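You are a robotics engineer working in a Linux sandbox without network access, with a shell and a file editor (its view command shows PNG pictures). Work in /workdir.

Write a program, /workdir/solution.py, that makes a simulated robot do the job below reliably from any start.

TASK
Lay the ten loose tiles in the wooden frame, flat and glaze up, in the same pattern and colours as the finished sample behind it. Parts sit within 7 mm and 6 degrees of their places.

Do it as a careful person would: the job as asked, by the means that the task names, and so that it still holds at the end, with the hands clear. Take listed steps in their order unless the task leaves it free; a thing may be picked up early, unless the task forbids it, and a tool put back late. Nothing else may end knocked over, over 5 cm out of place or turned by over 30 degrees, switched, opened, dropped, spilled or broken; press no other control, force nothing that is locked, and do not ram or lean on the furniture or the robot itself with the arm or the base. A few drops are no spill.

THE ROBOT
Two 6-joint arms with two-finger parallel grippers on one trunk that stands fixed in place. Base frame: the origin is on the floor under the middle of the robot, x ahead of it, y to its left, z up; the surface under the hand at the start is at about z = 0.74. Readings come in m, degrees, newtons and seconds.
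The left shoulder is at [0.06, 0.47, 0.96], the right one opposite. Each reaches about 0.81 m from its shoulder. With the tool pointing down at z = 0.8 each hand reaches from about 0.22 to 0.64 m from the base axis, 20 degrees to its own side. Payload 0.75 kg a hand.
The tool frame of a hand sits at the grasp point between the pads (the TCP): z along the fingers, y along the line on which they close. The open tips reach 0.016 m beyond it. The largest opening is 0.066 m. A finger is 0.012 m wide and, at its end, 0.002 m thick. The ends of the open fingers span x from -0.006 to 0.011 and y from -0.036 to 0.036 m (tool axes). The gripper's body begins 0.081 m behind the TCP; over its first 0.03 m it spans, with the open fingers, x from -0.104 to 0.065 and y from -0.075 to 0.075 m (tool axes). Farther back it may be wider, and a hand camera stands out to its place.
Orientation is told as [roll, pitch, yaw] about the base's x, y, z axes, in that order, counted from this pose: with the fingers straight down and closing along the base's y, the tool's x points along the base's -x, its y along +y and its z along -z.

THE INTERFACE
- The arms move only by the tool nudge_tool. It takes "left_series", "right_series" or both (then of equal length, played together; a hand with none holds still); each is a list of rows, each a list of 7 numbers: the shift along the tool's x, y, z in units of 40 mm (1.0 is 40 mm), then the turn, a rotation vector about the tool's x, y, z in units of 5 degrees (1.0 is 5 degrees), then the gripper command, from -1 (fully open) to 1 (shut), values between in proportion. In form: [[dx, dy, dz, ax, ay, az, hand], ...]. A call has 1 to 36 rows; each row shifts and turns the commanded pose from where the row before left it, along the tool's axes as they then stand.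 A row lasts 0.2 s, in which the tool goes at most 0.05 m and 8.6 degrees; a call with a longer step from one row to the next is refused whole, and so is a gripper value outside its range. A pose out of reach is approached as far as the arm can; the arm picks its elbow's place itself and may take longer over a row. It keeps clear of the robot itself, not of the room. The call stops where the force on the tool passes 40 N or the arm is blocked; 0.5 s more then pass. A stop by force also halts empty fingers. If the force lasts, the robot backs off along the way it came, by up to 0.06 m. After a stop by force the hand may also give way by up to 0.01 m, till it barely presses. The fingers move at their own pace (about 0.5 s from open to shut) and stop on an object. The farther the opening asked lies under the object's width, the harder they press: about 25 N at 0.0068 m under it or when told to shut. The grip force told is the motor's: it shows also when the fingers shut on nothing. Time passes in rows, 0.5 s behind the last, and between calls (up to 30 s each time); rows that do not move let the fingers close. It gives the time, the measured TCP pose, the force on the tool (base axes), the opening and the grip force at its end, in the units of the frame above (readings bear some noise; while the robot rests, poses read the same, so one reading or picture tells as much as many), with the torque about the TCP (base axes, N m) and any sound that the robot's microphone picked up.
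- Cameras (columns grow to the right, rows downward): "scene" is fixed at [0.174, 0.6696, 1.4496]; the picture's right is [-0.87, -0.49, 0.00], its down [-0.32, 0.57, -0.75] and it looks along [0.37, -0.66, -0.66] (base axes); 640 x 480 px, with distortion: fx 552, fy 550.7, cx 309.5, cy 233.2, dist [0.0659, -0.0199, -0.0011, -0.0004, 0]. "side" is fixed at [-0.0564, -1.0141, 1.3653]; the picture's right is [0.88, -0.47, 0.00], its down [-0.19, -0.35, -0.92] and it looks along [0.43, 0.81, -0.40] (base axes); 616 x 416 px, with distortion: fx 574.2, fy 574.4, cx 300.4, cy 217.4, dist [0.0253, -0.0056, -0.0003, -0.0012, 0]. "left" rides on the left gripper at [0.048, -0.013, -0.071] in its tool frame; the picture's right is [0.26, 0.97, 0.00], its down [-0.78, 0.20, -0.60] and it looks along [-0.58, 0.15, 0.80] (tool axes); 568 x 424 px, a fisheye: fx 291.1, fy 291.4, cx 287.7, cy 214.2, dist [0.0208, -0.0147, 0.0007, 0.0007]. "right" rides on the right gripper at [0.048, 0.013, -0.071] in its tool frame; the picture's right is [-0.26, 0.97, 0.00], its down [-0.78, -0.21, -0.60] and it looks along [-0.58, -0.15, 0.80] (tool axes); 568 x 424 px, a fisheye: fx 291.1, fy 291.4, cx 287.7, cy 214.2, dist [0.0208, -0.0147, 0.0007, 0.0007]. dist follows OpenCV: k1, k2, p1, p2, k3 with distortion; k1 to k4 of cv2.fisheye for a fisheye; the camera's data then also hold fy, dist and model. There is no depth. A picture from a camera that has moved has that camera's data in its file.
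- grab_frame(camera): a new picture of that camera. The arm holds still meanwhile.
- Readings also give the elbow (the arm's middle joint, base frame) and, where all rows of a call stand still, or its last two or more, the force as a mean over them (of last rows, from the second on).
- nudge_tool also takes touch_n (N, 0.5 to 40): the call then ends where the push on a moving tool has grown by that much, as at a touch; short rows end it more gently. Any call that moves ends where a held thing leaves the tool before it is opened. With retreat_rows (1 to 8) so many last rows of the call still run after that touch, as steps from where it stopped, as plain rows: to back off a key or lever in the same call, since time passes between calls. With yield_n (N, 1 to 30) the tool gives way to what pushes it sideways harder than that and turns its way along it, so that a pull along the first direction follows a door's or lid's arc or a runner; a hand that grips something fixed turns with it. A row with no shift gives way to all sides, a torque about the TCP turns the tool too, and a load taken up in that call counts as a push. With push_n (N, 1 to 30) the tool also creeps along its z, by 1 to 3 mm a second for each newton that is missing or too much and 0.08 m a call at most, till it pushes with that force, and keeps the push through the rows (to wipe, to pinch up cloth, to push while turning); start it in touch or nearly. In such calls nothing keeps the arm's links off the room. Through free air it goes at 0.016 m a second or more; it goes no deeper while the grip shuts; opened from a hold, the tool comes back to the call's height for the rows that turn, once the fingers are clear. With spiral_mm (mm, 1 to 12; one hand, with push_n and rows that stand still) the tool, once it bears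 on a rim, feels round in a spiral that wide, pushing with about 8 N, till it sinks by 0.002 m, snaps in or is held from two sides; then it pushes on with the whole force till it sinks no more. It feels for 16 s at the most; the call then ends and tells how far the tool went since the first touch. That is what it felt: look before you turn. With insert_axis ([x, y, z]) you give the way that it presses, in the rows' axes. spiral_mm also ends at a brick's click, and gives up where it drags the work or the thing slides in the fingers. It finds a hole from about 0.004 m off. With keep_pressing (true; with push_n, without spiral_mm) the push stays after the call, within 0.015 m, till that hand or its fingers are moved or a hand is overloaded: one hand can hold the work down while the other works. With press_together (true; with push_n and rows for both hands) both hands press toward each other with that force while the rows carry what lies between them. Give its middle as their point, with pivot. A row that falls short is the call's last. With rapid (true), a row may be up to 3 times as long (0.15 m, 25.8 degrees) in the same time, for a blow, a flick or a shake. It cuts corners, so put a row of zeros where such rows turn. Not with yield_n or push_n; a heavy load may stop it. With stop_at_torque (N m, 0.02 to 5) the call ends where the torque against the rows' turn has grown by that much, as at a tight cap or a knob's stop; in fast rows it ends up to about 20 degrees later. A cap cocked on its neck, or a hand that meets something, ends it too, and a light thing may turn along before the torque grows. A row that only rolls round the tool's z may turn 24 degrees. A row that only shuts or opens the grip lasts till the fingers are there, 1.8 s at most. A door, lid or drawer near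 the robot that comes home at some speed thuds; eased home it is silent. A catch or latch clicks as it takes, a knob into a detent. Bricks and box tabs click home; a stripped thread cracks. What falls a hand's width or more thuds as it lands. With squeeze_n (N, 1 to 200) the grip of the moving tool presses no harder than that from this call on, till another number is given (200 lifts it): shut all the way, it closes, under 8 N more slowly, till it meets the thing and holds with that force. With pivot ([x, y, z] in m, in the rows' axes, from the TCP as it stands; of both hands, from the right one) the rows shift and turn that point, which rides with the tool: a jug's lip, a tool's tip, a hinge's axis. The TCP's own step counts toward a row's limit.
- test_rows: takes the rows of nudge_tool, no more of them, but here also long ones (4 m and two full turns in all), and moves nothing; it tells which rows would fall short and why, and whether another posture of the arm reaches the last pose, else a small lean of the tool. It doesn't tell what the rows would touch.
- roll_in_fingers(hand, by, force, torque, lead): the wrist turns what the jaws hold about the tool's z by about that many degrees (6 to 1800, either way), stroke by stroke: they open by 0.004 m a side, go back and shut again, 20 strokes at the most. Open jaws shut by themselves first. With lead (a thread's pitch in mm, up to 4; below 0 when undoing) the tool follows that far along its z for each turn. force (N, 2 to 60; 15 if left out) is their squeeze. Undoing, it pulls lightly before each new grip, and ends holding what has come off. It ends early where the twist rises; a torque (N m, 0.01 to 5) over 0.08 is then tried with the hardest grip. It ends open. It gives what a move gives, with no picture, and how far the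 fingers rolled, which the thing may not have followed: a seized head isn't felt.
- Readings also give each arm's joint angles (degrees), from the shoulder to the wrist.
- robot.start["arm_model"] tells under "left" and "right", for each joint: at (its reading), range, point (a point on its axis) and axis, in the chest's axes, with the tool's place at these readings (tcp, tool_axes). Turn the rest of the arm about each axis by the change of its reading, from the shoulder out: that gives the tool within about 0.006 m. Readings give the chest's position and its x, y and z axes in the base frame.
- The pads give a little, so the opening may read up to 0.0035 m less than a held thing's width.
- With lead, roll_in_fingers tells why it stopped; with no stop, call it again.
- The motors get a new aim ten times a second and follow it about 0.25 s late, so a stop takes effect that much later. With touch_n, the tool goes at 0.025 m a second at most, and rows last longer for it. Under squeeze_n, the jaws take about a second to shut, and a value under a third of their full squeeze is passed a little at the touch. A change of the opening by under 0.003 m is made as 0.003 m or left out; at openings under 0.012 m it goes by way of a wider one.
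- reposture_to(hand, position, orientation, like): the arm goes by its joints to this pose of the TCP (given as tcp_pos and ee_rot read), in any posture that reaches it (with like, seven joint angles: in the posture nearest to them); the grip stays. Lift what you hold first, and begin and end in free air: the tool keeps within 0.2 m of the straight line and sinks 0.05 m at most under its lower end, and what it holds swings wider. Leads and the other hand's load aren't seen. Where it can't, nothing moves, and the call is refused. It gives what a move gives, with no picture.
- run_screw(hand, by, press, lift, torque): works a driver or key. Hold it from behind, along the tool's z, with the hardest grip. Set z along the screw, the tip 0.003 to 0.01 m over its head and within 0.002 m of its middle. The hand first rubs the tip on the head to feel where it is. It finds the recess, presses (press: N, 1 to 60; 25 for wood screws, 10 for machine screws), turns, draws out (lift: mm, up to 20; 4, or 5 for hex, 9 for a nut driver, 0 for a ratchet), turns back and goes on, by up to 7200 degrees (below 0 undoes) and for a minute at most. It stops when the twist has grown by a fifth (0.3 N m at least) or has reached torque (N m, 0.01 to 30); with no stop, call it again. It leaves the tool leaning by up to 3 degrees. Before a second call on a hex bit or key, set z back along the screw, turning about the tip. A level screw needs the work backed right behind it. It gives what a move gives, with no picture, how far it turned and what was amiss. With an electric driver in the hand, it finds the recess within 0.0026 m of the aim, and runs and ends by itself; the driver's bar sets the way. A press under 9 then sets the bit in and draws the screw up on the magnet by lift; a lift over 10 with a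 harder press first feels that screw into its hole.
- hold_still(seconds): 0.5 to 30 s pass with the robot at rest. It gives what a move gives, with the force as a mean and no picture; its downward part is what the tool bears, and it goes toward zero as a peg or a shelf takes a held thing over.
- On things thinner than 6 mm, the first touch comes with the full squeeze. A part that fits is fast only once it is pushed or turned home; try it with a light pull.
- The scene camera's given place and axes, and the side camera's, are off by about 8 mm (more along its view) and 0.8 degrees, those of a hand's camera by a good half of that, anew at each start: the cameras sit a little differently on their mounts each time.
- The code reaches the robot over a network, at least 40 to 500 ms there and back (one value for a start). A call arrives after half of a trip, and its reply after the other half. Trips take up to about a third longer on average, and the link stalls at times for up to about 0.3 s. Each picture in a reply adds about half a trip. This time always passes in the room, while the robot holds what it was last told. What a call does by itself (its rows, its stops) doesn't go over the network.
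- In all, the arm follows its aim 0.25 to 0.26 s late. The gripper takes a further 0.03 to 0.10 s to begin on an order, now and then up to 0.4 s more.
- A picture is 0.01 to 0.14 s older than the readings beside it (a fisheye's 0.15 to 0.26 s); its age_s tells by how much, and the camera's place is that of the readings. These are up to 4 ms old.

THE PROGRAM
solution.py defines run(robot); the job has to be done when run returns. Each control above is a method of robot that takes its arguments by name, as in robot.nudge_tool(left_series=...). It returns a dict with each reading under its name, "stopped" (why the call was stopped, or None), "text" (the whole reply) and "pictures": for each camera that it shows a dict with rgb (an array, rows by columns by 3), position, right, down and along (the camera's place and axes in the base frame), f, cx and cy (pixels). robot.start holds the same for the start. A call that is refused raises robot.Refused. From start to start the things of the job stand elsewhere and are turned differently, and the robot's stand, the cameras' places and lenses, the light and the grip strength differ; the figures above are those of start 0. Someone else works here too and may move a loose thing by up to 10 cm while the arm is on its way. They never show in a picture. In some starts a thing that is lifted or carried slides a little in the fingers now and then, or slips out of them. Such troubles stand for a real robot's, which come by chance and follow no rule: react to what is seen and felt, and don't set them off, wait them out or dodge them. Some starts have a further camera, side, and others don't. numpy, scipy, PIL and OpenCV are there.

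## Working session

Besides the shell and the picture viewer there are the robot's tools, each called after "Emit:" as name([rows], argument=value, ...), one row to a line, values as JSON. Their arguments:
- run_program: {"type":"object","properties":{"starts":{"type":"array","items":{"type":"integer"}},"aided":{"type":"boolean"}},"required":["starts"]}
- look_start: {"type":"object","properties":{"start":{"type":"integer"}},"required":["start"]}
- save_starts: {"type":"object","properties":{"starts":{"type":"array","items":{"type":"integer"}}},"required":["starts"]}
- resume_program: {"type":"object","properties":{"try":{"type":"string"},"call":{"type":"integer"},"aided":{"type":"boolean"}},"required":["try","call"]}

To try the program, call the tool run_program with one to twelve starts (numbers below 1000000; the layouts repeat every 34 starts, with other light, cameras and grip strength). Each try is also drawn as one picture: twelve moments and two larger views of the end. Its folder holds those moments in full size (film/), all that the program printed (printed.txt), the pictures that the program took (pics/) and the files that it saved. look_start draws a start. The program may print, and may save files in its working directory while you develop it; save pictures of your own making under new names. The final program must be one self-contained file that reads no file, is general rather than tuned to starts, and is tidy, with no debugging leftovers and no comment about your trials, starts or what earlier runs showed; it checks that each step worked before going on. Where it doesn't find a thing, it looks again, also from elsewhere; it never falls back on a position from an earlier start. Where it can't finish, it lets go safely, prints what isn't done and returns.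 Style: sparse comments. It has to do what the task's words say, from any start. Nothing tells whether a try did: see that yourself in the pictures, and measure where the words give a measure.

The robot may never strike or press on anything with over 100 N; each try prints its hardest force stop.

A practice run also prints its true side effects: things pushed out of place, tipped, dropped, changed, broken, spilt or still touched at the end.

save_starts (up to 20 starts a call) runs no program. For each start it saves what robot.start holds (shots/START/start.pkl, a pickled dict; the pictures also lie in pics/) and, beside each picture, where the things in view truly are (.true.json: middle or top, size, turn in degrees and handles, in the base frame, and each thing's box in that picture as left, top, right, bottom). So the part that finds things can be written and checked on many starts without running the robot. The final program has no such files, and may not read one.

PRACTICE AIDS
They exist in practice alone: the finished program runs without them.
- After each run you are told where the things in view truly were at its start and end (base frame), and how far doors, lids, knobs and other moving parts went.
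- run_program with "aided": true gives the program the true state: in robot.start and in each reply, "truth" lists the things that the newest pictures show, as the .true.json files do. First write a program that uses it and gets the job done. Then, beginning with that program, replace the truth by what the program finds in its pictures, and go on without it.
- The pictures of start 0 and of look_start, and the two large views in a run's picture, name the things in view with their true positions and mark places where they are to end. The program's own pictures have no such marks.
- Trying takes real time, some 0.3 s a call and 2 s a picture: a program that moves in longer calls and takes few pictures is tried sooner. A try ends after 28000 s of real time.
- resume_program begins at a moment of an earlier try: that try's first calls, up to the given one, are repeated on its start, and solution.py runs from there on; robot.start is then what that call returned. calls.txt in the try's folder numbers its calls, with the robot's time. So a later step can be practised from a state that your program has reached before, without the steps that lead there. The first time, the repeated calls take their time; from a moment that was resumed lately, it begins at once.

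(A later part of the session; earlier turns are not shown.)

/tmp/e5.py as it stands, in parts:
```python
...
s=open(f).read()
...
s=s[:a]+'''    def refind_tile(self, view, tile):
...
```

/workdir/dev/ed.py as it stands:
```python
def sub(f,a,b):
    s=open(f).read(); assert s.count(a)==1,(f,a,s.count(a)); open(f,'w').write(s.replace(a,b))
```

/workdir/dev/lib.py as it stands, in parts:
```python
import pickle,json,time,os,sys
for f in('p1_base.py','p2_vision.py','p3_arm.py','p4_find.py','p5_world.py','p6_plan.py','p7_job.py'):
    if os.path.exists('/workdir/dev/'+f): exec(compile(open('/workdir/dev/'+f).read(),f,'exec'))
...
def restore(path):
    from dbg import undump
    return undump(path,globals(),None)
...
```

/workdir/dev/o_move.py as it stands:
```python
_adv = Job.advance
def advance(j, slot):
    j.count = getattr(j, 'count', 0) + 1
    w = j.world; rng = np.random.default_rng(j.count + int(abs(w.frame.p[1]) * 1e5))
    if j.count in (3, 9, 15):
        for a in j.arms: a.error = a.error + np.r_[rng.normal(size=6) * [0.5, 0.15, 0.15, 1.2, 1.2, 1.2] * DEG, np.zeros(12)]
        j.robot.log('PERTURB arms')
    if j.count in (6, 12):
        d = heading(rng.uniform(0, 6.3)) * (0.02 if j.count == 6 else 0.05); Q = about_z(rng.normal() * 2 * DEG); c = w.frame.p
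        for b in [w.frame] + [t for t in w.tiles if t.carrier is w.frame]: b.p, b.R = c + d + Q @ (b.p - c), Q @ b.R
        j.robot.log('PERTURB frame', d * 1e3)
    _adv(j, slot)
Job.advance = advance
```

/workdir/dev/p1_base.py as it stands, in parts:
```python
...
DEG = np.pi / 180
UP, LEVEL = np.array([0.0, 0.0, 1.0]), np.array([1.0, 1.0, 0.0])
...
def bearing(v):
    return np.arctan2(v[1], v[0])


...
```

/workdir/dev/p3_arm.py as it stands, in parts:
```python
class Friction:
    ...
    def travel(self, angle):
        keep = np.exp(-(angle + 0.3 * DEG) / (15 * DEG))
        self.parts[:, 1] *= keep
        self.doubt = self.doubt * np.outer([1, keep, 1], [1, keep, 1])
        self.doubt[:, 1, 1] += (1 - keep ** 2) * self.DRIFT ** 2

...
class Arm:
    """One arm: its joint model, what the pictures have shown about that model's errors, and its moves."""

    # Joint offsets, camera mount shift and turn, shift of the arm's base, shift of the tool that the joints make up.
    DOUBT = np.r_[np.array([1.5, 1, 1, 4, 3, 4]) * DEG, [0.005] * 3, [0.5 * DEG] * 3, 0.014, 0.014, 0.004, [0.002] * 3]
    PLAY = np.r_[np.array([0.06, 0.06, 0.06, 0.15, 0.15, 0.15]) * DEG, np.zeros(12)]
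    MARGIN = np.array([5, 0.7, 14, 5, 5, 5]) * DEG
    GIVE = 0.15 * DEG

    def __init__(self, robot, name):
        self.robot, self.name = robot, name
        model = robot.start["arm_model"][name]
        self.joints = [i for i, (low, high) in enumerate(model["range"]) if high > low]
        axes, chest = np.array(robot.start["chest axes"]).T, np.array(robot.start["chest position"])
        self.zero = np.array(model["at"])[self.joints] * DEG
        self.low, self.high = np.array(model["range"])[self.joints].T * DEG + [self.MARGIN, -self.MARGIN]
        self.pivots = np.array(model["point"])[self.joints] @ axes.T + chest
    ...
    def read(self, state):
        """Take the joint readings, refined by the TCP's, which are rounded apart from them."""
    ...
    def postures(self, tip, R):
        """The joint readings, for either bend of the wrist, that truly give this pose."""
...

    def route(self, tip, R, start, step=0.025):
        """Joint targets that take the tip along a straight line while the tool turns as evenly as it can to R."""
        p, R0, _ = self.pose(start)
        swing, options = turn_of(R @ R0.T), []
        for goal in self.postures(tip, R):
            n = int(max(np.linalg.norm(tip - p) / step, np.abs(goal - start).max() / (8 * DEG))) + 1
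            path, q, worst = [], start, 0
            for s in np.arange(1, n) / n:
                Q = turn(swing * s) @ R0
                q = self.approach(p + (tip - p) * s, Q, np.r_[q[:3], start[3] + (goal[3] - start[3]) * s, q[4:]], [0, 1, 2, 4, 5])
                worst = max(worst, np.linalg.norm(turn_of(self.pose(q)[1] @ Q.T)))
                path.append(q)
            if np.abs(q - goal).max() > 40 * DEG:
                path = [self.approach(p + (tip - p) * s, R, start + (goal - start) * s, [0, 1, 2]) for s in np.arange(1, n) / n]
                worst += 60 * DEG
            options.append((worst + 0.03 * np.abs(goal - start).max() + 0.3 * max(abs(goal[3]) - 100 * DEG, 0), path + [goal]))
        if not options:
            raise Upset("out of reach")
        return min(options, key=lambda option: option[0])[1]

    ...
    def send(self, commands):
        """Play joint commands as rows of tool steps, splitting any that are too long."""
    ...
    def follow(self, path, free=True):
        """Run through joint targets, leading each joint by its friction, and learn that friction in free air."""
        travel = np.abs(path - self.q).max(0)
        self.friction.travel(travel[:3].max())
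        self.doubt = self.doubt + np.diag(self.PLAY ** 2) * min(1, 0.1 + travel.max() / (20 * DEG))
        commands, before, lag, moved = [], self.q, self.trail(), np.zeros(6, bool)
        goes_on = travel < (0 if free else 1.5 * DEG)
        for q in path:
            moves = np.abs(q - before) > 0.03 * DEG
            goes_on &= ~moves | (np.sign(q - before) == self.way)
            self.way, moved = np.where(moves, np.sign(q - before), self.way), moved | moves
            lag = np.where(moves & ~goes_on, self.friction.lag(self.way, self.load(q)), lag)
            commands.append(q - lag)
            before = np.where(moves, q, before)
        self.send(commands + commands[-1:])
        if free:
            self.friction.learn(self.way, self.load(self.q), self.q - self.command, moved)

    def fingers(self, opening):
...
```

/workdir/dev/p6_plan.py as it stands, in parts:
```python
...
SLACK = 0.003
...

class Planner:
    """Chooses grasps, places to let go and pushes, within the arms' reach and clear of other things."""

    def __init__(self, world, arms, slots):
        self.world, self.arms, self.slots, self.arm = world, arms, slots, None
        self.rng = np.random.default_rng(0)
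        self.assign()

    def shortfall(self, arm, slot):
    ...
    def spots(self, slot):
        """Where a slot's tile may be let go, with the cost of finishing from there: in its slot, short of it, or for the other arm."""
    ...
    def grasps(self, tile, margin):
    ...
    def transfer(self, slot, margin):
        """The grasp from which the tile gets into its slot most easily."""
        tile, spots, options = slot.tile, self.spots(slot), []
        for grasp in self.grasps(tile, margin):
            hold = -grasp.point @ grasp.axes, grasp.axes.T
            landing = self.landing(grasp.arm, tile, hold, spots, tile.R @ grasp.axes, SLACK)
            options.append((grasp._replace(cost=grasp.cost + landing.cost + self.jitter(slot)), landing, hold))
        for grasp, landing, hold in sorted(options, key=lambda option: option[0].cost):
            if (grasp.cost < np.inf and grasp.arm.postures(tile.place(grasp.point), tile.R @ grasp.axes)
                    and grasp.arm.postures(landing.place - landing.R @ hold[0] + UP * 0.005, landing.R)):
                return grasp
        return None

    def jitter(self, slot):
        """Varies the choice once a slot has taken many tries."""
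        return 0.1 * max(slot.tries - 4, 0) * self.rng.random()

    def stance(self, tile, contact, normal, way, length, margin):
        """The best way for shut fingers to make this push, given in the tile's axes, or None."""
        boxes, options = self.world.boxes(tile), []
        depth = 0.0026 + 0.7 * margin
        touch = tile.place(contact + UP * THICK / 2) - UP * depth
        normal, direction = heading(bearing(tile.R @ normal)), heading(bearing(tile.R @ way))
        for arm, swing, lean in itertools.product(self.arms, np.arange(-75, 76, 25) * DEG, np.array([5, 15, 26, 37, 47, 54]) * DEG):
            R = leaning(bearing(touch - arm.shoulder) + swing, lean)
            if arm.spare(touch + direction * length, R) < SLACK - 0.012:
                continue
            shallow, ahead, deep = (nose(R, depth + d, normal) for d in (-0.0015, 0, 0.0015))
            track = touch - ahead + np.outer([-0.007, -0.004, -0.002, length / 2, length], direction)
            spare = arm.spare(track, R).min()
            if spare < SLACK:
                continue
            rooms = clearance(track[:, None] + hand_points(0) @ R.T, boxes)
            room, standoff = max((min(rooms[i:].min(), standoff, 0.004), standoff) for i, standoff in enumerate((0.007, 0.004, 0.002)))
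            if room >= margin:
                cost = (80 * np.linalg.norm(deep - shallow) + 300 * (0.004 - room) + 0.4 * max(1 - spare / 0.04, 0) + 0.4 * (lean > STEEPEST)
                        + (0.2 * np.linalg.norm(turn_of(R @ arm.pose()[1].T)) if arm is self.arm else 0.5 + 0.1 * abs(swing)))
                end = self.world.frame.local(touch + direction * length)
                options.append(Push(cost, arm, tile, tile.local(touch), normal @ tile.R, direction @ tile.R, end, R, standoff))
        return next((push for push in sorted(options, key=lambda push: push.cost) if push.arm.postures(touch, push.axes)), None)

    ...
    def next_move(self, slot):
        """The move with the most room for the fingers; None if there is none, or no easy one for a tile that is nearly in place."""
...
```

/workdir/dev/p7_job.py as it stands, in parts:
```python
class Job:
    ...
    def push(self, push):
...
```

```bash
cd /workdir/dev; mkdir -p old/v25; cp p?_*.py old/v25/; cat > tmp_e.py <<'E'
from ed import sub
sub('p3_arm.py','''    GIVE = 0.15 * DEG
''','''    GIVE, STRAIGHT = 0.15 * DEG, 14 * DEG
''')
sub('p3_arm.py','''    def route(self, tip''','''    def strain(self, tip, R):
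        """The cost of a pose: endless out of reach, and raised where the wrist is nearly straight and so hard to steer."""
        return max((0.7 * max(1 - abs(q[4]) / self.STRAIGHT, 0) for q in self.postures(tip, R)), default=np.inf)

    def route(self, tip''')
sub('p3_arm.py','''        self.send(commands + commands[-1:])
''','''        self.send(commands + commands[-1:])
        if abs(self.q[4]) < self.STRAIGHT and travel[3:].max() > 5 * DEG:
            self.read(self.robot.hold_still(seconds=5))  # a straight wrist is slow to come to rest
''')
sub('p6_plan.py','''class Planner:''','''def cheapest(options, surcharge):
    """The option that costs least with its surcharge, which is reckoned only as needed; None if there is none."""
    best, least = None, np.inf
    for option in sorted(options, key=lambda option: option.cost):
        if option.cost < least and (cost := option.cost + surcharge(option)) < least:
            best, least = option._replace(cost=cost), cost
    return best


class Planner:''')
sub('p6_plan.py','''        tile, spots, options = slot.tile, self.spots(slot), []
        for grasp in self.grasps(tile, margin):
            hold = -grasp.point @ grasp.axes, grasp.axes.T
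            landing = self.landing(grasp.arm, tile, hold, spots, tile.R @ grasp.axes, SLACK)
            options.append((grasp._replace(cost=grasp.cost + landing.cost + self.jitter(slot)), landing, hold))
        for grasp, landing, hold in sorted(options, key=lambda option: option[0].cost):
            if (grasp.cost < np.inf and grasp.arm.postures(tile.place(grasp.point), tile.R @ grasp.axes)
                    and grasp.arm.postures(landing.place - landing.R @ hold[0] + UP * 0.005, landing.R)):
                return grasp
        return None
''','''        tile, spots = slot.tile, self.spots(slot)

        def landing(grasp):
            return self.landing(grasp.arm, tile, (-grasp.point @ grasp.axes, grasp.axes.T), spots, tile.R @ grasp.axes, SLACK)

        def strain(grasp):
            _, place, R, _ = landing(grasp)
            return (grasp.arm.strain(tile.place(grasp.point), tile.R @ grasp.axes)
                    + grasp.arm.strain(place + R @ (grasp.point @ grasp.axes) + UP * 0.005, R))

        return cheapest([grasp._replace(cost=grasp.cost + landing(grasp).cost + self.jitter(slot))
                         for grasp in self.grasps(tile, margin)], strain)
''')
sub('p6_plan.py','''        return next((push for push in sorted(options, key=lambda push: push.cost) if push.arm.postures(touch, push.axes)), None)''',
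'''        return cheapest(options, lambda push: push.arm.strain(touch, push.axes))''')
E
python3 tmp_e.py; cat > tmp_v.py <<'E'
from lib import *
import glob
for f in sorted(glob.glob('/workdir/runs/025_start127/s[0-9]*.pkl')):
    j,slot=restore(f); j.plan.arm=j.arm; t=time.process_time(); m=j.plan.next_move(slot); t=time.process_time()-t
    if m is None: print(f[-7:],None); continue
    R=m.axes if isinstance(m,Push) else m.tile.R@m.axes
    tip=m.tile.place(m.contact if isinstance(m,Push) else m.point)
    print(f[-7:-4],type(m).__name__,m.arm.name,'az%d lean%d'%(bearing(R[:,2])/DEG,np.arccos(-R[2,2])/DEG),'cost %.2f'%m.cost,[round(q[4]/DEG) for q in m.arm.postures(tip,R)],'%.1fs'%t)
E
python3 tmp_v.py; grep -E "PUSH|PICK" ../runs/025_start127/log.txt | sed -E 's/^\[([0-9]+) [0-9]+s\] (PUSH|PICK) (left|right) .* (az-?[0-9]+ lean[0-9]+ cost [0-9.]+).*/\1 \2 \3 \4/' | paste - - 
```

```text
018 Grasp left az-4 lean47 cost 3.07 [11, -7] 0.1s
043 Push left az-9 lean47 cost 0.46 [32, -28] 0.1s
054 Push left az-16 lean37 cost 0.72 [32] 0.1s
066 Push left az0 lean47 cost 0.28 [28, -24] 0.2s
078 Push left az-17 lean37 cost 0.50 [28] 0.3s
089 Grasp left az-73 lean41 cost 0.75 [63, -60] 0.1s
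113 Grasp right az89 lean47 cost 5.68 [52, -63] 0.1s
143 Grasp left az-1 lean47 cost 2.91 [50, -46] 0.1s
169 Push left az-15 lean47 cost 0.37 [30, -27] 0.1s
182 Grasp right az0 lean47 cost 6.69 [9, -20] 0.1s
207 Push right az16 lean47 cost 0.41 [22, -33] 0.1s
220 Push right az64 lean47 cost 0.56 [23, -32] 0.1s
232 Push right az38 lean47 cost 0.77 [9, -18] 0.0s
245 Push right az37 lean54 cost 1.55 [-1, -10] 0.1s
256 Grasp right az-20 lean47 cost 3.76 [31, -40] 0.1s
278 Push right az10 lean47 cost 0.47 [23, -34] 0.1s
292 Push right az8 lean47 cost 0.76 [24, -35] 0.1s
298 Push right az10 lean47 cost 0.50 [25, -34] 0.1s
310 Push right az58 lean47 cost 0.59 [26, -35] 0.1s
322 Push right az40 lean54 cost 1.47 [4, -15] 0.0s
333 Push right az17 lean37 cost 0.64 [19] 0.2s
338 Push right az16 lean37 cost 0.60 [21, -32] 0.2s
343 Push right az25 lean37 cost 0.62 [21, -35] 0.2s
371 Push right az17 lean37 cost 0.81 [20] 0.2s
384 Push right az16 lean37 cost 0.36 [15] 0.3s
395 Push right az18 lean37 cost 0.40 [16] 0.1s
405 Grasp right az79 lean47 cost 3.73 [56, -68] 0.1s
437 Push right az64 lean47 cost 0.40 [20, -31] 0.1s
449 Push right az62 lean47 cost 0.29 [20, -31] 0.1s
453 Push right az62 lean47 cost 0.32 [21, -32] 0.1s
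464 Grasp left az-92 lean47 cost 2.53 [71, -67] 0.1s
490 Grasp left az-87 lean29 cost 0.01 [49, -46] 0.1s
517 Grasp left az-85 lean41 cost 0.47 [61, -58] 0.1s
543 Push right az62 lean47 cost 0.80 [22, -32] 0.0s
554 Push right az62 lean47 cost 0.34 [21, -32] 0.0s
565 Grasp right az92 lean35 cost 0.18 [44, -55] 0.1s
572 Grasp right az91 lean35 cost 0.17 [42, -53] 0.1s
18 PICK left az-4 lean47 cost 2.72	43 PUSH left az-34 lean47 cost 0.39
54 PUSH left az-16 lean37 cost 0.72	66 PUSH left az-25 lean47 cost 0.26
78 PUSH left az-17 lean37 cost 0.5	89 PICK left az-73 lean41 cost 0.75
113 PICK right az89 lean47 cost 5.68	143 PICK left az-1 lean47 cost 2.91
169 PUSH left az-40 lean47 cost 0.35	182 PICK right az0 lean47 cost 6.43
207 PUSH right az41 lean47 cost 0.35	220 PUSH right az39 lean47 cost 0.32
232 PUSH right az38 lean47 cost 0.52	245 PUSH right az37 lean54 cost 0.9
256 PICK right az-20 lean47 cost 3.76	278 PUSH right az35 lean47 cost 0.38
292 PUSH right az8 lean47 cost 0.76	298 PUSH right az35 lean47 cost 0.41
310 PUSH right az33 lean47 cost 0.35	322 PUSH right az40 lean54 cost 0.98
333 PUSH right az17 lean37 cost 0.64	338 PUSH right az16 lean37 cost 0.6
343 PUSH right az25 lean37 cost 0.62	371 PUSH right az17 lean37 cost 0.81
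384 PUSH right az16 lean37 cost 0.36	395 PUSH right az18 lean37 cost 0.4
405 PICK right az79 lean47 cost 3.73	437 PUSH right az39 lean47 cost 0.38
449 PUSH right az37 lean47 cost 0.22	453 PUSH right az37 lean47 cost 0.21
464 PICK left az-92 lean47 cost 2.53	490 PICK left az-87 lean29 cost 0.01
517 PICK left az-85 lean41 cost 0.47	543 PUSH right az37 lean47 cost 0.7
554 PUSH right az37 lean47 cost 0.21	565 PICK right az92 lean35 cost 0.18
572 PICK right az91 lean35 cost 0.17	
```

```bash
cd /workdir/dev; sed -i 's/travel\[3:\].max() > 5 \* DEG:/travel[3:].max() > DEG:/' p3_arm.py; ./b.sh h1.py o_move.py; cat ev.py | head -40
```

```text
"""summary of runs: ev.py 016"""
import sys,glob,re,pickle,os,numpy as np
for run in sorted(glob.glob('/workdir/runs/%s_start*'%sys.argv[1]),key=lambda r:int(r.split('start')[-1])):
    L=open(run+'/log.txt').read().split('\n')
    c=lambda k:sum(k in l for l in L)
    ups={}
    for l in L:
        if 'UPSET' in l: k=l.split('UPSET ')[1][:60]; k=re.sub(r'stopped in row \d+ \(\w+ hand\): ','',l.split('UPSET ')[1])[:28]; ups[k]=ups.get(k,0)+1
    fr=[]
    for f in sorted(glob.glob(run+'/p*.pkl'),key=lambda f:int(os.path.basename(f)[1:-4]))[::-1]:
        T=pickle.load(open(f,'rb'))[2]
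        if T: fr=T; break
    print(run.split('/')[-1],'pick',c('PICK'),'push',c('PUSH'),'search',c('SEARCH'),'insp',c('INSPECTED'),'nofit',c('NOFIT'),'frame',fr and (fr['centre'][:2],fr['yaw']),ups)
    NOM={1:[(78,78),(78,-26),(78,-78),(-78,-26)],2:[(52,26,0),(0,78,0),(26,-52,90),(-26,0,90),(-52,-78,0),(-78,52,90)]}
    T=None
    for f in sorted(glob.glob(run+'/p*.pkl'),key=lambda f:int(os.path.basename(f)[1:-4]))[::-1][:2]:
        X=[x for x in pickle.load(open(f,'rb'))[1] or [] if x['name'] in('oblong tile','square tile')]
        if len(X)==10: T=X; break
    if T and fr:
        want=[(-78,52,90),(-78,-26,0),(52,26,0),(0,78,0),(26,-52,90),(-52,-78,0),(-26,0,90),(78,78,0),(78,-26,0),(78,-78,0)]
        col='gbwwgwgyby'; a=np.radians((fr['yaw']+45)%90-45); Q=np.array([[np.cos(a),-np.sin(a)],[np.sin(a),np.cos(a)]]); res=[]
        for x,c in zip(T,col):
            p=(np.array(x['centre'][:2])-fr['centre'][:2])@Q*1e3; per=180 if c in 'gw' else 90
            w=min((w for w,d in zip(want,col) if d==c),key=lambda w:np.linalg.norm(p-w[:2]))
            res.append((np.linalg.norm(p-w[:2]),abs((x['yaw']-np.degrees(a)-w[2]+per/2)%per-per/2),x['tilt'],x['centre'][2]*1e3-769))
        m=np.abs(res).max(0); print('     worst %.1f mm %.0f deg tilt %.0f dz %.0f'%tuple(m),'OK' if m[0]<=7 and m[1]<=6 and m[2]<2 else 'FAIL',L[-2][:60])
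    else: print('     no full truth')
```

Emit:
run_program(starts=[195,110,100,77,120,105], aided=true)

```text
start 195: the program ran to its end; ended at 453 s after 287 calls; force stops 0; side effects: none; picture: runs/026_start195/film.png
truly, at the start (base frame, m): oblong tile middle [0.515, 0.245, 0.757], turned -87.0 degrees; square tile middle [0.55, 0.36, 0.757], turned -85.0 degrees; oblong tile middle [0.583, -0.192, 0.757], turned -90.0 degrees; oblong tile middle [0.685, 0.245, 0.757], turned -93.0 degrees; oblong tile middle [0.685, -0.225, 0.757], turned -88.0 degrees; oblong tile middle [0.515, -0.225, 0.757], turned -86.0 degrees; oblong tile middle [0.6, 0.245, 0.757], turned -91.0 degrees; square tile middle [0.645, 0.36, 0.757], turned -94.0 degrees; square tile middle [0.645, -0.34, 0.757], turned -87.0 degrees; square tile middle [0.54, -0.327, 0.757], turned 161.0 degrees; wooden frame middle [0.595, 0.01, 0.761], turned -90.0 degrees; tile kit board middle [0.605, 0.01, 0.746], turned -90.0 degrees
truly, at the end (base frame, m): oblong tile middle [0.515, 0.245, 0.757], turned -87.0 degrees; square tile middle [0.55, 0.36, 0.757], turned -85.0 degrees; oblong tile middle [0.647, 0.036, 0.769], turned -178.0 degrees; oblong tile middle [0.595, 0.089, 0.769], turned 0.0 degrees; oblong tile middle [0.685, -0.225, 0.757], turned -88.0 degrees; oblong tile middle [0.515, -0.225, 0.757], turned -86.0 degrees; oblong tile middle [0.6, 0.245, 0.757], turned -91.0 degrees; square tile middle [0.673, 0.088, 0.769], turned -89.0 degrees; square tile middle [0.523, -0.358, 0.765], turned -41.0 degrees; square tile middle [0.539, -0.328, 0.757], turned 161.0 degrees
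Stopped, as the frame was lost. Not laid: the blue tile at row 1, column 3; the yellow tile at row 1, column 4; the green tile at row 2, column 3; the green tile at row 3, column 2; the green tile at row 4, column 1; the blue tile at row 4, column 3; the white tile at row 3, column 4.
calls 287 clock 453.4

start 110: the program ran to its end; ended at 289 s after 204 calls; force stops 0; side effects: none; picture: runs/026_start110/film.png
truly, at the start (base frame, m): oblong tile middle [0.515, 0.245, 0.757], turned -87.0 degrees; square tile middle [0.55, 0.36, 0.757], turned -85.0 degrees; oblong tile middle [0.6, -0.225, 0.757], turned -92.0 degrees; oblong tile middle [0.685, 0.245, 0.757], turned -93.0 degrees; oblong tile middle [0.685, -0.225, 0.757], turned -88.0 degrees; oblong tile middle [0.497, -0.225, 0.757], turned -175.0 degrees; oblong tile middle [0.6, 0.245, 0.757], turned -91.0 degrees; square tile middle [0.639, 0.346, 0.757], turned -100.0 degrees; square tile middle [0.626, -0.348, 0.757], turned 74.0 degrees; square tile middle [0.55, -0.34, 0.757], turned -96.0 degrees; wooden frame middle [0.595, 0.01, 0.761], turned -90.0 degrees; tile kit board middle [0.605, 0.01, 0.746], turned -90.0 degrees
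truly, at the end (base frame, m): oblong tile middle [0.515, 0.245, 0.757], turned -87.0 degrees; square tile middle [0.55, 0.36, 0.757], turned -85.0 degrees; oblong tile middle [0.46, -0.316, 0.757], turned -144.0 degrees; oblong tile middle [0.597, 0.087, 0.769], turned 0.0 degrees; oblong tile middle [0.685, -0.225, 0.757], turned -88.0 degrees; oblong tile middle [0.497, -0.225, 0.757], turned -175.0 degrees; oblong tile middle [0.6, 0.245, 0.757], turned -91.0 degrees; square tile middle [0.674, 0.087, 0.769], turned -90.0 degrees; square tile middle [0.626, -0.348, 0.757], turned 74.0 degrees; square tile middle [0.55, -0.34, 0.757], turned -96.0 degrees
Stopped, as the frame was lost. Not laid: the white tile at row 1, column 2; the blue tile at row 1, column 3; the yellow tile at row 1, column 4; the green tile at row 2, column 3; the green tile at row 3, column 2; the green tile at row 4, column 1; the blue tile at row 4, column 3; the white tile at row 3, column 4.
calls 204 clock 288.9

start 100: the program ran to its end; ended at 781 s after 457 calls; force stops 0; side effects: none; picture: runs/026_start100/film.png
truly, at the start (base frame, m): oblong tile middle [0.465, 0.245, 0.757], turned -87.0 degrees; square tile middle [0.5, 0.36, 0.757], turned -85.0 degrees; oblong tile middle [0.55, -0.225, 0.757], turned -92.0 degrees; oblong tile middle [0.635, 0.245, 0.757], turned -93.0 degrees; oblong tile middle [0.635, -0.225, 0.757], turned -88.0 degrees; oblong tile middle [0.465, -0.225, 0.757], turned -86.0 degrees; oblong tile middle [0.55, 0.245, 0.757], turned -91.0 degrees; square tile middle [0.595, 0.36, 0.757], turned -94.0 degrees; square tile middle [0.595, -0.34, 0.757], turned -87.0 degrees; square tile middle [0.5, -0.34, 0.757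], turned -96.0 degrees; wooden frame middle [0.545, 0.01, 0.761], turned -90.0 degrees; tile kit board middle [0.555, 0.01, 0.746], turned -90.0 degrees
truly, at the end (base frame, m): oblong tile middle [0.469, 0.061, 0.769], turned -90.0 degrees; square tile middle [0.469, -0.014, 0.769], turned -90.0 degrees; oblong tile middle [0.599, 0.04, 0.769], turned 0.0 degrees; oblong tile middle [0.549, 0.09, 0.769], turned 0.0 degrees; oblong tile middle [0.576, -0.04, 0.769], turned -90.0 degrees; oblong tile middle [0.494, -0.066, 0.769], turned 0.0 degrees; oblong tile middle [0.523, 0.013, 0.769], turned -91.0 degrees; square tile middle [0.625, 0.09, 0.769], turned -90.0 degrees; square tile middle [0.626, -0.011, 0.769], turned -90.0 degrees; square tile middle [0.626, -0.065, 0.769], turned -90.0 degrees
All tiles are laid.
calls 457 clock 780.9

start 77: the program ran to its end; ended at 675 s after 415 calls; force stops 0; side effects: none; picture: runs/026_start77/film.png
truly, at the start (base frame, m): oblong tile middle [0.465, 0.195, 0.757], turned -87.0 degrees; square tile middle [0.486, 0.33, 0.757], turned -41.0 degrees; oblong tile middle [0.55, -0.275, 0.757], turned -92.0 degrees; oblong tile middle [0.635, 0.195, 0.757], turned -93.0 degrees; oblong tile middle [0.635, -0.275, 0.757], turned -88.0 degrees; oblong tile middle [0.465, -0.275, 0.757], turned -86.0 degrees; oblong tile middle [0.55, 0.195, 0.757], turned -91.0 degrees; square tile middle [0.595, 0.31, 0.757], turned -94.0 degrees; square tile middle [0.608, -0.387, 0.757], turned 8.0 degrees; square tile middle [0.5, -0.39, 0.757], turned -96.0 degrees; wooden frame middle [0.545, -0.04, 0.761], turned -90.0 degrees; tile kit board middle [0.555, -0.04, 0.746], turned -90.0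 degrees
truly, at the end (base frame, m): oblong tile middle [0.465, 0.195, 0.757], turned -87.0 degrees; square tile middle [0.486, 0.33, 0.757], turned -41.0 degrees; oblong tile middle [0.598, -0.018, 0.769], turned 179.0 degrees; oblong tile middle [0.487, 0.263, 0.763], turned -32.0 degrees; oblong tile middle [0.574, -0.093, 0.769], turned -90.0 degrees; oblong tile middle [0.492, -0.119, 0.769], turned 0.0 degrees; oblong tile middle [0.521, -0.041, 0.769], turned -90.0 degrees; square tile middle [0.619, 0.037, 0.769], turned -90.0 degrees; square tile middle [0.624, -0.069, 0.769], turned 0.0 degrees; square tile middle [0.624, -0.119, 0.769], turned -90.0 degrees
Stopped, as the frame was lost. Not laid: the green tile at row 2, column 3; the white tile at row 1, column 2; the green tile at row 3, column 2; the white tile at row 2, column 1; the blue tile at row 4, column 3; the green tile at row 4, column 1.
calls 415 clock 674.6

start 120: the program ran to its end; ended at 587 s after 406 calls; force stops 0; side effects: none; picture: runs/026_start120/film.png
truly, at the start (base frame, m): oblong tile middle [0.465, 0.195, 0.757], turned -87.0 degrees; square tile middle [0.5, 0.31, 0.757], turned -85.0 degrees; oblong tile middle [0.55, -0.275, 0.757], turned -92.0 degrees; oblong tile middle [0.635, 0.195, 0.757], turned -93.0 degrees; oblong tile middle [0.635, -0.275, 0.757], turned -88.0 degrees; oblong tile middle [0.449, -0.282, 0.757], turned 85.0 degrees; oblong tile middle [0.55, 0.195, 0.757], turned -91.0 degrees; square tile middle [0.595, 0.31, 0.757], turned -94.0 degrees; square tile middle [0.596, -0.377, 0.757], turned -174.0 degrees; square tile middle [0.5, -0.39, 0.757], turned -96.0 degrees; wooden frame middle [0.545,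 -0.04, 0.761], turned -90.0 degrees; tile kit board middle [0.555, -0.04, 0.746], turned -90.0 degrees
truly, at the end (base frame, m): oblong tile middle [0.467, 0.012, 0.769], turned -90.0 degrees; square tile middle [0.468, -0.069, 0.769], turned -91.0 degrees; oblong tile middle [0.598, -0.017, 0.769], turned 180.0 degrees; oblong tile middle [0.547, 0.037, 0.769], turned 0.0 degrees; oblong tile middle [0.574, -0.092, 0.769], turned -90.0 degrees; oblong tile middle [0.493, -0.119, 0.769], turned 0.0 degrees; oblong tile middle [0.522, -0.043, 0.769], turned -90.0 degrees; square tile middle [0.623, 0.036, 0.769], turned -90.0 degrees; square tile middle [0.624, -0.069, 0.769], turned -180.0 degrees; square tile middle [0.624, -0.119, 0.769], turned -90.0 degrees
All tiles are laid.
calls 406 clock 586.6

start 105: the program ran to its end; ended at 1334 s after 660 calls; force stops 0; side effects: none; picture: runs/026_start105/film.png
truly, at the start (base frame, m): oblong tile middle [0.465, 0.245, 0.757], turned -87.0 degrees; square tile middle [0.486, 0.377, 0.757], turned 170.0 degrees; oblong tile middle [0.55, -0.225, 0.757], turned -92.0 degrees; oblong tile middle [0.635, 0.245, 0.757], turned -93.0 degrees; oblong tile middle [0.645, -0.261, 0.757], turned -14.0 degrees; oblong tile middle [0.465, -0.225, 0.757], turned -86.0 degrees; oblong tile middle [0.55, 0.245, 0.757], turned -91.0 degrees; square tile middle [0.595, 0.36, 0.757], turned -94.0 degrees; square tile middle [0.595, -0.34, 0.757], turned -87.0 degrees; square tile middle [0.5, -0.34, 0.757], turned -96.0 degrees; wooden frame middle [0.545, 0.01, 0.761], turned -90.0 degrees; tile kit board middle [0.555, 0.01, 0.746], turned -90.0 degrees
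truly, at the end (base frame, m): oblong tile middle [0.467, 0.063, 0.769], turned -90.0 degrees; square tile middle [0.468, -0.013, 0.769], turned 180.0 degrees; oblong tile middle [0.598, 0.038, 0.769], turned 0.0 degrees; oblong tile middle [0.547, 0.089, 0.769], turned 0.0 degrees; oblong tile middle [0.574, -0.043, 0.769], turned 90.0 degrees; oblong tile middle [0.496, -0.069, 0.769], turned 0.0 degrees; oblong tile middle [0.522, 0.013, 0.769], turned -90.0 degrees; square tile middle [0.624, 0.089, 0.769], turned -90.0 degrees; square tile middle [0.624, -0.012, 0.769], turned -90.0 degrees; square tile middle [0.624, -0.068, 0.769], turned -90.0 degrees
All tiles are laid.
calls 660 clock 1333.5
```

```bash
cd /workdir/dev; python3 ev.py 026 | cut -c1-260; for s in 110; do grep -n PERTURB ../runs/026_start$s/log.txt; awk '/PERTURB arms/{f=1} f' ../runs/026_start$s/log.txt | cut -c1-175 | awk '!seen[$0]++' | tail -n 75; done
```

```text
026_start77 pick 8 push 6 search 9 insp 0 nofit 18 frame ([0.545, -0.04], -90.0) {'the tile lies otherwise than': 2, 'something has moved': 8, 'the tile is not over its pla': 1}
     worst 396.5 mm 48 deg tilt 24 dz 147 FAIL [415 675s] END cpu 63.73
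026_start100 pick 12 push 10 search 3 insp 1 nofit 2 frame ([0.547, 0.011], -90.0) {'the tile lies otherwise than': 4, 'something has moved': 2}
     worst 4.1 mm 1 deg tilt 0 dz 0 OK [457 781s] END cpu 64.79
026_start105 pick 18 push 10 search 21 insp 2 nofit 8 frame ([0.545, 0.01], -90.0) {'the held thing left the tool': 1, 'the tile lies otherwise than': 6, 'something has moved': 7, 'the fingers did not get down': 1}
     worst 4.2 mm 0 deg tilt 0 dz 0 OK [660 1334s] END cpu 132.97
026_start110 pick 3 push 9 search 2 insp 0 nofit 0 frame ([0.596, 0.01], -90.0) {'the tile lies otherwise than': 2, 'something has moved': 2}
     worst 377.4 mm 46 deg tilt 20 dz 155 FAIL [204 289s] END cpu 27.44
026_start120 pick 10 push 7 search 12 insp 2 nofit 4 frame ([0.545, -0.041], -90.0) {'something has moved': 2, 'the tile lies otherwise than': 1}
     worst 3.6 mm 1 deg tilt 0 dz 0 OK [406 587s] END cpu 70.13
026_start195 pick 7 push 5 search 2 insp 0 nofit 0 frame ([0.595, 0.01], -90.0) {'the held thing left the tool': 1, 'something has moved': 1}
     worst 377.4 mm 86 deg tilt 45 dz 158 FAIL [287 453s] END cpu 38.85
60:[63 107s] PERTURB arms
75:[82 129s] PERTURB frame [7.91, 18.37, 0.0]
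92:[115 169s] PERTURB arms
116:[162 220s] PERTURB frame [-47.2, -16.6, 0.0]
[63 107s] PERTURB arms
[63 107s] PUSH left W2#0(89.5,238.1,-7.0 y87.1 t0.0 fit0.72/17) true+(-0.5,-3.1,0.0 y-0.1 t0) az-17 lean37 cost 0.65 dir166 len23.0 at [36.0, -25.0, 0.3]
[65 110s]   look l fit 0.45 tip [131.4, 275.2, 36.1] W2#0(81.5,231.0,-1.1 y85.8 t4.6 PROP fit0.67/12) true+(7.5,4.0,-5.9 y1.2 t0)
[65 110s] UPSET the tile lies otherwise than thought
[65 110s] RECOVER
[67 112s]   look l fit 0.59 tip [130.8, 275.2, 42.2]
[67 112s] PUSH left W2#0(81.7,231.1,-1.2 y85.9 t4.6 PROP fit0.70/10) true+(7.3,3.9,-5.8 y1.1 t0) az-25 lean37 cost 0.45 dir85 len15.0 at [-50.7, -0.2, 0.3]
[69 115s]   look l fit 0.45 tip [84.0, 176.0, 36.5] W2#0(86.4,238.7,-4.4 y85.4 t2.7 PROP fit0.75/17) true+(2.6,-3.7,-2.6 y1.6 t0)
[69 115s] UPSET the tile lies otherwise than thought
[69 115s] RECOVER
[71 116s]   look l fit 0.69 tip [84.0, 178.1, 36.4]
[71 116s] PUSH left W2#0(86.5,238.5,-7.0 y85.5 t0.0 fit0.72/18) true+(2.5,-3.5,0.0 y1.5 t0) az-18 lean37 cost 0.58 dir155 len20.0 at [33.0, -25.0, 0.3]
[73 119s]   look l fit 0.88 tip [128.1, 271.3, 37.4] W2#0(89.4,238.5,-7.0 y86.8 t0.0 fit0.95/16) true+(-0.4,-3.5,0.0 y0.2 t0)
[77 123s]   look l fit 0.89 tip [129.8, 268.4, -7.2] W2#0(89.8,239.0,-7.0 y86.5 t0.0 fit0.89/35) true+(-0.8,-4.0,0.0 y0.5 t0)
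[82 129s]   look l fit 0.85 tip [106.4, 277.9, 41.5] W2#0(80.3,239.1,-7.0 y95.3 t0.0 fit0.88/24) true+(-1.3,-3.1,0.0 y0.7 t0)
[82 129s] PERTURB frame [7.91, 18.37, 0.0]
[82 129s] PUSH left W2#0(70.3,221.4,-7.0 y95.9 t0.0 fit0.88/24) true+(8.7,14.6,0.0 y0.1 t0) az0 lean47 cost 0.28 dir5 len14.0 at [-39.0, 25.0, 0.3]
[84 133s]   look l fit 0.40 tip [42.0, 176.4, 38.8] W2#0(75.2,222.2,-7.0 y96.1 t0.0 fit0.66/15) true+(3.8,13.8,0.0 y-0.1 t0)
[89 138s]   look l fit 0.36 tip [47.9, 178.1, -5.2] W2#0(75.3,222.0,-7.0 y98.3 t0.0 fit0.62/8) true+(4.7,13.0,0.0 y-2.3 t0)
[92 141s] UPSET something has moved
[92 141s]   look l fit 0.43 tip [57.7, 176.6, 42.0] W2#0(81.3,222.4,-7.0 y102.0 t0.0 fit0.65/15) true+(5.7,14.6,0.0 y0.0 t0)
[92 141s] RECOVER
[93 143s] SEARCH frame(0.0,0.0,0.0 y0.0 t0.0 fit0.04/53)LOST
[95 146s]   -> frame(0.0,0.0,0.0 y0.0 t0.0 fit0.04/53)
[95 146s] PUSH left W2#0(90.3,238.9,-7.0 y102.3 t0.0 fit0.65/15) true+(-3.3,-1.9,0.0 y-0.3 t0) az-17 lean37 cost 0.51 dir-168 len5.0 at [36.0, -25.0, 0.3]
[97 151s]   look l fit 0.87 tip [118.7, 284.4, 34.3] W2#0(87.3,238.7,-7.0 y102.2 t0.0 fit0.91/22) true+(-0.3,-1.7,0.0 y-0.2 t0)
[101 155s]   look l fit 0.80 tip [118.3, 281.4, -6.1] W2#0(87.4,238.9,-7.0 y102.2 t0.0 fit0.79/51) true+(-0.4,-1.9,0.0 y-0.2 t0)
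[105 159s]   look l fit 0.86 tip [112.0, 280.0, 40.3] W2#0(87.3,238.8,-7.0 y102.0 t0.0 fit0.89/22) true+(-0.3,-1.8,0.0 y-0.0 t0)
[105 159s] PUSH left W2#0(87.3,238.8,-7.0 y102.0 t0.0 fit0.89/22) true+(-0.3,-1.8,0.0 y-0.0 t0) az-17 lean37 cost 0.38 dir-168 len4.0 at [36.0, -25.0, 0.3]
[107 161s]   look l fit 0.87 tip [115.5, 282.6, 35.4] W2#0(87.3,239.1,-7.0 y102.0 t0.0 fit0.89/24) true+(-0.3,-2.1,0.0 y0.0 t0)
[111 165s]   look l fit 0.79 tip [118.2, 281.9, -7.3] W2#0(87.2,238.9,-7.0 y102.1 t0.0 fit0.79/52) true+(-0.2,-1.9,0.0 y-0.1 t0)
[115 169s]   look l fit 0.85 tip [110.6, 280.0, 40.3] W2#0(86.7,239.0,-7.0 y102.2 t0.0 fit0.89/22) true+(-0.7,-2.0,0.0 y-0.2 t0)
[115 169s] PERTURB arms
[115 169s] PUSH left W2#0(86.7,239.0,-7.0 y102.2 t0.0 fit0.89/22) true+(-0.7,-2.0,0.0 y-0.2 t0) az-17 lean37 cost 0.35 dir-168 len4.0 at [42.0, -25.0, 0.3]
[118 171s]   look l fit 0.85 tip [115.5, 275.6, 40.4] W2#0(86.7,238.9,-7.0 y102.2 t0.0 fit0.85/21) true+(-0.7,-1.9,0.0 y-0.2 t0)
[123 176s]   look l fit 0.81 tip [118.3, 288.9, -4.5] W2#0(86.4,239.2,-7.0 y102.4 t0.0 fit0.79/49) true+(-0.4,-2.2,0.0 y-0.4 t0)
[127 181s]   look l fit 0.87 tip [108.8, 290.2, 40.7] W2#0(86.1,238.8,-7.0 y102.7 t0.0 fit0.88/22) true+(-0.1,-2.8,0.0 y0.3 t0)
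[127 181s] PUSH left W2#0(86.1,238.8,-7.0 y102.7 t0.0 fit0.88/22) true+(-0.1,-2.8,0.0 y0.3 t0) az-18 lean37 cost 0.41 dir-168 len3.0 at [27.0, -25.0, 0.3]
[129 182s]   look l fit 0.86 tip [115.9, 272.8, 36.2] W2#0(86.0,238.9,-7.0 y102.7 t0.0 fit0.92/22) true+(-0.0,-2.9,0.0 y0.3 t0)
[135 188s]   look l fit 0.79 tip [118.1, 273.6, -7.5] W2#0(85.9,239.2,-7.0 y103.0 t0.0 fit0.75/51) true+(0.1,-3.2,0.0 y0.0 t0)
[138 192s]   look l fit 0.85 tip [110.7, 272.4, 40.3] W2#0(85.3,238.9,-7.0 y103.1 t0.0 fit0.86/23) true+(-0.3,-2.9,0.0 y-0.1 t0)
[138 192s] PICK left W2#0(85.3,238.9,-7.0 y103.1 t0.0 fit0.86/23) true+(-0.3,-2.9,0.0 y-0.1 t0) az-77 lean47 cost 0.98 pt [34.0, -0.0, 0.0] open 66.0
[140 196s]   look l fit 0.77 tip [77.0, 273.6, 36.7] W2#0(85.7,239.3,-7.0 y103.2 t0.0 fit0.72/32) true+(-0.7,-3.3,0.0 y-0.2 t0)
[145 201s]   look l fit 0.72 tip [77.0, 272.0, -7.7] W2#0(85.9,237.0,-7.0 y103.2 t0.0 fit0.61/19) true+(-0.9,-1.0,0.0 y-0.2 t0)
[148 204s]   look l fit 0.78 tip [79.4, 272.1, 38.8] W2#0(87.4,238.4,40.2 y103.0 t1.9 fit0.65/12) true+(-2.4,-2.4,-1.2 y0.0 t2)
[148 204s] SET the white tile at row 2, column 1 slot [0.0, 78.0, 5.0] hold [-24.61, 0.2, 24.44] gap 49.1
[150 209s]   look l fit 0.73 tip [-40.4, 70.2, 38.5] W2#0(-5.8,70.3,39.7 y180.1 t0.4 fit0.44/11) true+(-1.2,-0.3,-0.7 y-0.1 t0)
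[150 209s]   landing [2.0, 79.0, 5.0] lift 6.0 cost 0.03
[154 212s]   look l fit 0.75 tip [-38.0, 74.3, 16.4] W2#0(-3.5,74.6,17.7 y180.3 t0.2 fit0.64/11) true+(-1.5,-0.6,-0.7 y-0.3 t0)
[154 212s]   landing [2.0, 79.0, 5.0] lift 6.0 cost 0.02
[157 215s]   look l fit 0.72 tip [-38.6, 73.7, 8.6] W2#0(-4.2,73.8,9.6 y180.1 t0.8 fit0.74/11) true+(-0.8,-0.8,-0.6 y-0.1 t1)
[157 215s]   landing [2.0, 79.0, 5.0] lift 6.0 cost 0.03
[159 217s]   look l fit 0.74 tip [-33.3, 78.1, 9.6] W2#0(1.1,78.7,10.7 y180.9 t0.5 fit0.71/11) true+(-1.1,-0.7,-0.7 y-0.9 t1)
[162 220s]   look l fit 0.74 tip [-32.0, 77.9, 40.3] W2#0(-0.6,78.2,5.0 y180.8 t0.0 fit0.67/31) true+(1.6,-1.2,0.0 y-0.8 t0)
[162 220s]   misfit [0.61, 0.84]
[162 220s] PERTURB frame [-47.2, -16.6, 0.0]
[162 220s] PICK right W2#3(66.2,-208.1,-7.0 y91.0 t0.0 fit0.00/0) true+(22.8,-26.9,0.0 y1.0 t0) az87 lean29 cost 2.7 pt [0.0, 0.0, 0.0] open 66.0
[165 231s]   look r fit 0.41 tip [65.2, -206.9, 38.1] W2#3(64.2,-208.8,-7.0 y91.3 t0.0 fit0.69/12) true+(24.8,-26.2,0.0 y0.7 t0)
[169 235s]   look r fit 0.45 tip [63.4, -211.3, -8.3] W2#3(63.5,-211.4,-7.0 y91.1 t0.0 fit0.78/46) true+(25.5,-23.6,0.0 y0.9 t0)
[172 238s]   look r fit 0.56 tip [63.6, -211.7, 33.4] W2#3(63.7,-211.6,34.9 y91.0 t1.8 fit0.88/25) true+(25.3,-23.4,-41.9 y1.0 t0)
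[172 238s] SET the white tile at row 1, column 2 slot [52.0, 26.0, 5.0] hold [-0.65, -0.17, -1.08] gap 49.2
[174 242s]   look r fit 0.39 tip [-31.5, -32.5, 36.3] W2#3(-31.5,-32.3,37.5 y90.0 t0.6 fit0.89/13) true+(-49.5,-18.7,-1.5 y-3.0 t0)
[174 242s]   landing [-30.0, -30.0, 5.0] lift 2.0 cost 2.7
[178 246s] UPSET something has moved
[178 246s]   look r fit 0.37 tip [-29.4, -30.4, 15.5] W2#3(-29.3,-30.4,16.6 y90.1 t0.1 fit0.95/25) true+(-48.7,-19.6,-0.6 y-3.1 t1)
[178 246s]   misfit [99.6, 89.9]
[178 246s] RECOVER
[179 248s] SEARCH frame(0.0,0.0,0.0 y0.0 t0.0 fit0.00/39)LOST
[201 283s] STUCK the frame was lost
[201 283s]   -> frame(0.0,0.0,0.0 y0.0 t0.0 fit0.00/39)LOST
[204 289s] END cpu 27.44
```

```bash
cd /workdir/dev; grep -n "def " p4_find.py; sed -n '/^def frame_in/,/^def [a-eg-z]/p' p4_find.py
```

```text
1:def grid(a, b):
5:def visible_tones(view, bodies, points):
11:def wood_tone(view, bodies, frame):
18:def hues_of(chroma, white=0.36):
26:def tile_hues(view, bodies, tile, wood):
42:def edge_maps(view, centre, yaw, span, cell, length):
58:def peaks(score, least, yaw, centre, cell):
64:def frame_in(view, centre, span):
88:def tile_spots(view, board, height):
111:def read_sample(view, frame, wood):
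113:    def spread(u, v, yaw):
143:def best_pattern(hues, seams, tiles):
146:    def fill(free, stock):
162:def seen_tip(views, arm):
def frame_in(view, centre, span):
    """The best fitting frame within that span of a place, or None."""
    cell, found, centre = 0.004, [], np.r_[centre[:2], RAIL_Z]
    step = tone(PAINT["rail"][0]) - tone(PAINT["floor"][0])
    inner, outer = round(FRAME_IN / cell), round(FRAME_OUT / cell)
    for yaw, maps in edge_maps(view, centre, 0, span + FRAME_OUT, cell, 0.18):
        sides = []
        for axis, sign in itertools.product((0, 1), (1, -1)):
            inward = cv2.dilate(sign * maps[axis] @ step, np.ones((3, 3), np.uint8))
            outward = cv2.dilate(-sign * maps[axis] @ step, np.ones((3, 3), np.uint8))
            sides.append(np.clip(np.minimum(np.roll(inward, -sign * inner, axis), 1.5 * np.roll(outward, -sign * outer, axis))
                                 / (step @ step), 0, 0.8))
        found += [(*spot, yaw) for spot in peaks(np.mean(sides, 0), 0.2, yaw, centre, cell)]
    best = None
    for _, p, yaw in sorted(found, key=lambda spot: -spot[0])[:4]:
        frame = Frame(p, wrap(yaw, np.pi / 2))
        edges = align(view, [frame], [frame], {frame: flat_root(0.005, 3 * DEG)}, ((10, 10), (4, 1), (3, 1)))
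        if edges and edges.count > 80:
            frame.fit, frame.shown = edges.fit.mean(), edges.count
            if best is None or frame.fit > best.fit:
                best = frame
    return best


def tile_spots(view, board, height):
```

```bash
cd /workdir/dev; for s in 77 195; do awk '/PERTURB frame/{f++} f==2' ../runs/026_start$s/log.txt | cut -c1-165 | awk '!seen[$0]++' | tail -n 22; echo; done; ls ../runs/026_start110/p1[89]*.pkl ../runs/026_start110/p20*.pkl | xargs -n1 basename | tr '\n' ' '
```

```text
[368 591s] SEARCH frame(0.0,0.0,0.0 y0.0 t0.0 fit0.10/27)LOST
[372 598s]   -> frame(0.0,0.0,0.0 y0.0 t0.0 fit0.10/27)
[372 598s] SET the white tile at row 2, column 1 slot [0.0, 78.0, 5.0] hold [-29.81, 0.01, 20.26] gap 49.0
[374 602s]   look l fit 0.46 tip [-42.4, 73.8, 39.4] W2#3(-6.3,74.0,38.2 y-179.9 t0.3 fit0.77/26) true+(-4.7,10.0,-4.2 y-0.1 t3)
[374 602s]   landing [-1.5, 78.0, 5.0] lift 4.0 cost 0.01
[378 607s] UPSET something has moved
[378 607s]   look l fit 0.45 tip [-41.7, 76.6, 20.7] W2#3(-5.8,76.8,20.1 y-180.4 t0.3 fit0.89/19) true+(-5.2,7.2,-6.1 y0.4 t3)
[378 607s]   misfit [16.19, 0.37]
[378 607s] RECOVER
[379 610s] SEARCH frame(0.0,0.0,0.0 y0.0 t0.0 fit0.14/27)LOST
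[383 616s]   -> frame(0.0,0.0,0.0 y0.0 t0.0 fit0.14/27)
[383 616s] SET the white tile at row 2, column 1 slot [0.0, 78.0, 5.0] hold [-29.77, -0.11, 20.13] gap 49.0
[385 621s]   look l fit 0.46 tip [-41.8, 75.2, 39.2] W2#3(-5.7,75.5,37.8 y-179.6 t0.4 fit0.86/26) true+(-4.3,9.5,-3.8 y0.6 t3)
[385 621s]   landing [-2.0, 78.0, 5.0] lift 4.0 cost 0.02
[389 626s] UPSET something has moved
[389 626s]   look l fit 0.43 tip [-42.0, 75.1, 20.6] W2#3(-6.1,75.1,19.9 y-180.7 t0.8 fit0.90/18) true+(-4.9,7.9,-5.9 y0.7 t3)
[389 626s]   misfit [16.35, 0.65]
[389 626s] RECOVER
[390 628s] SEARCH frame(0.0,0.0,0.0 y0.0 t0.0 fit0.11/27)LOST
[412 668s] STUCK the frame was lost
[412 668s]   -> frame(0.0,0.0,0.0 y0.0 t0.0 fit0.11/27)LOST
[415 675s] END cpu 63.73

[242 372s] PERTURB frame [45.5, -20.7, 0.0]
[242 372s] PICK right B1#1(3.9,-332.7,-7.0 y12.0 t0.0 fit0.70/16) true+(44.1,-18.3,0.0 y0.0 t0) az12 lean47 cost 7.42 pt [-11.0, 0.0, 0.0] open 66.0
[245 382s]   look r fit 0.56 tip [-7.0, -334.6, 40.6] B1#1(5.3,-334.3,-7.0 y12.5 t0.0 fit0.72/18) true+(42.7,-16.7,0.0 y-0.5 t0)
[251 394s]   look r fit 0.62 tip [-5.9, -335.8, -8.4] B1#1(5.3,-333.3,-7.0 y12.4 t0.0 fit0.64/13) true+(42.7,-17.7,0.0 y-0.4 t0)
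[254 398s]   look r fit 0.56 tip [-4.2, -335.1, 39.4] B1#1(6.2,-332.9,41.9 y12.3 t3.1 fit0.33/5) true+(42.8,-17.1,-0.9 y-0.3 t4)
[254 398s] SET the blue tile at row 1, column 3 slot [78.0, -26.0, 5.0] hold [-8.8, 0.02, 6.39] gap 49.0
[257 402s]   look r fit 0.39 tip [-42.2, -28.5, 36.5] B1#1(-31.8,-28.3,38.6 y0.6 t0.5 fit0.54/5) true+(45.8,-15.7,1.4 y-0.6 t0)
[257 402s]   landing [-27.5, -29.0, 5.0] lift 2.0 cost 6.73
[261 408s] UPSET something has moved
[261 408s]   look r fit 0.40 tip [-37.8, -30.4, 16.9] B1#1(-27.2,-30.3,19.3 y0.0 t0.2 fit0.88/5) true+(47.2,-15.7,0.7 y-0.0 t0)
[261 408s]   misfit [106.2, 0.0]
[261 408s] RECOVER
[262 410s] SEARCH frame(0.0,0.0,0.0 y0.0 t0.0 fit0.20/75)LOST
[284 446s] STUCK the frame was lost
[284 446s]   -> frame(0.0,0.0,0.0 y0.0 t0.0 fit0.20/75)LOST
[286 449s] SOUND heard: thud
[287 453s] END cpu 38.85

p181.pkl p183.pkl p185.pkl p187.pkl p189.pkl p191.pkl p193.pkl p195.pkl p197.pkl p199.pkl p201.pkl 
```

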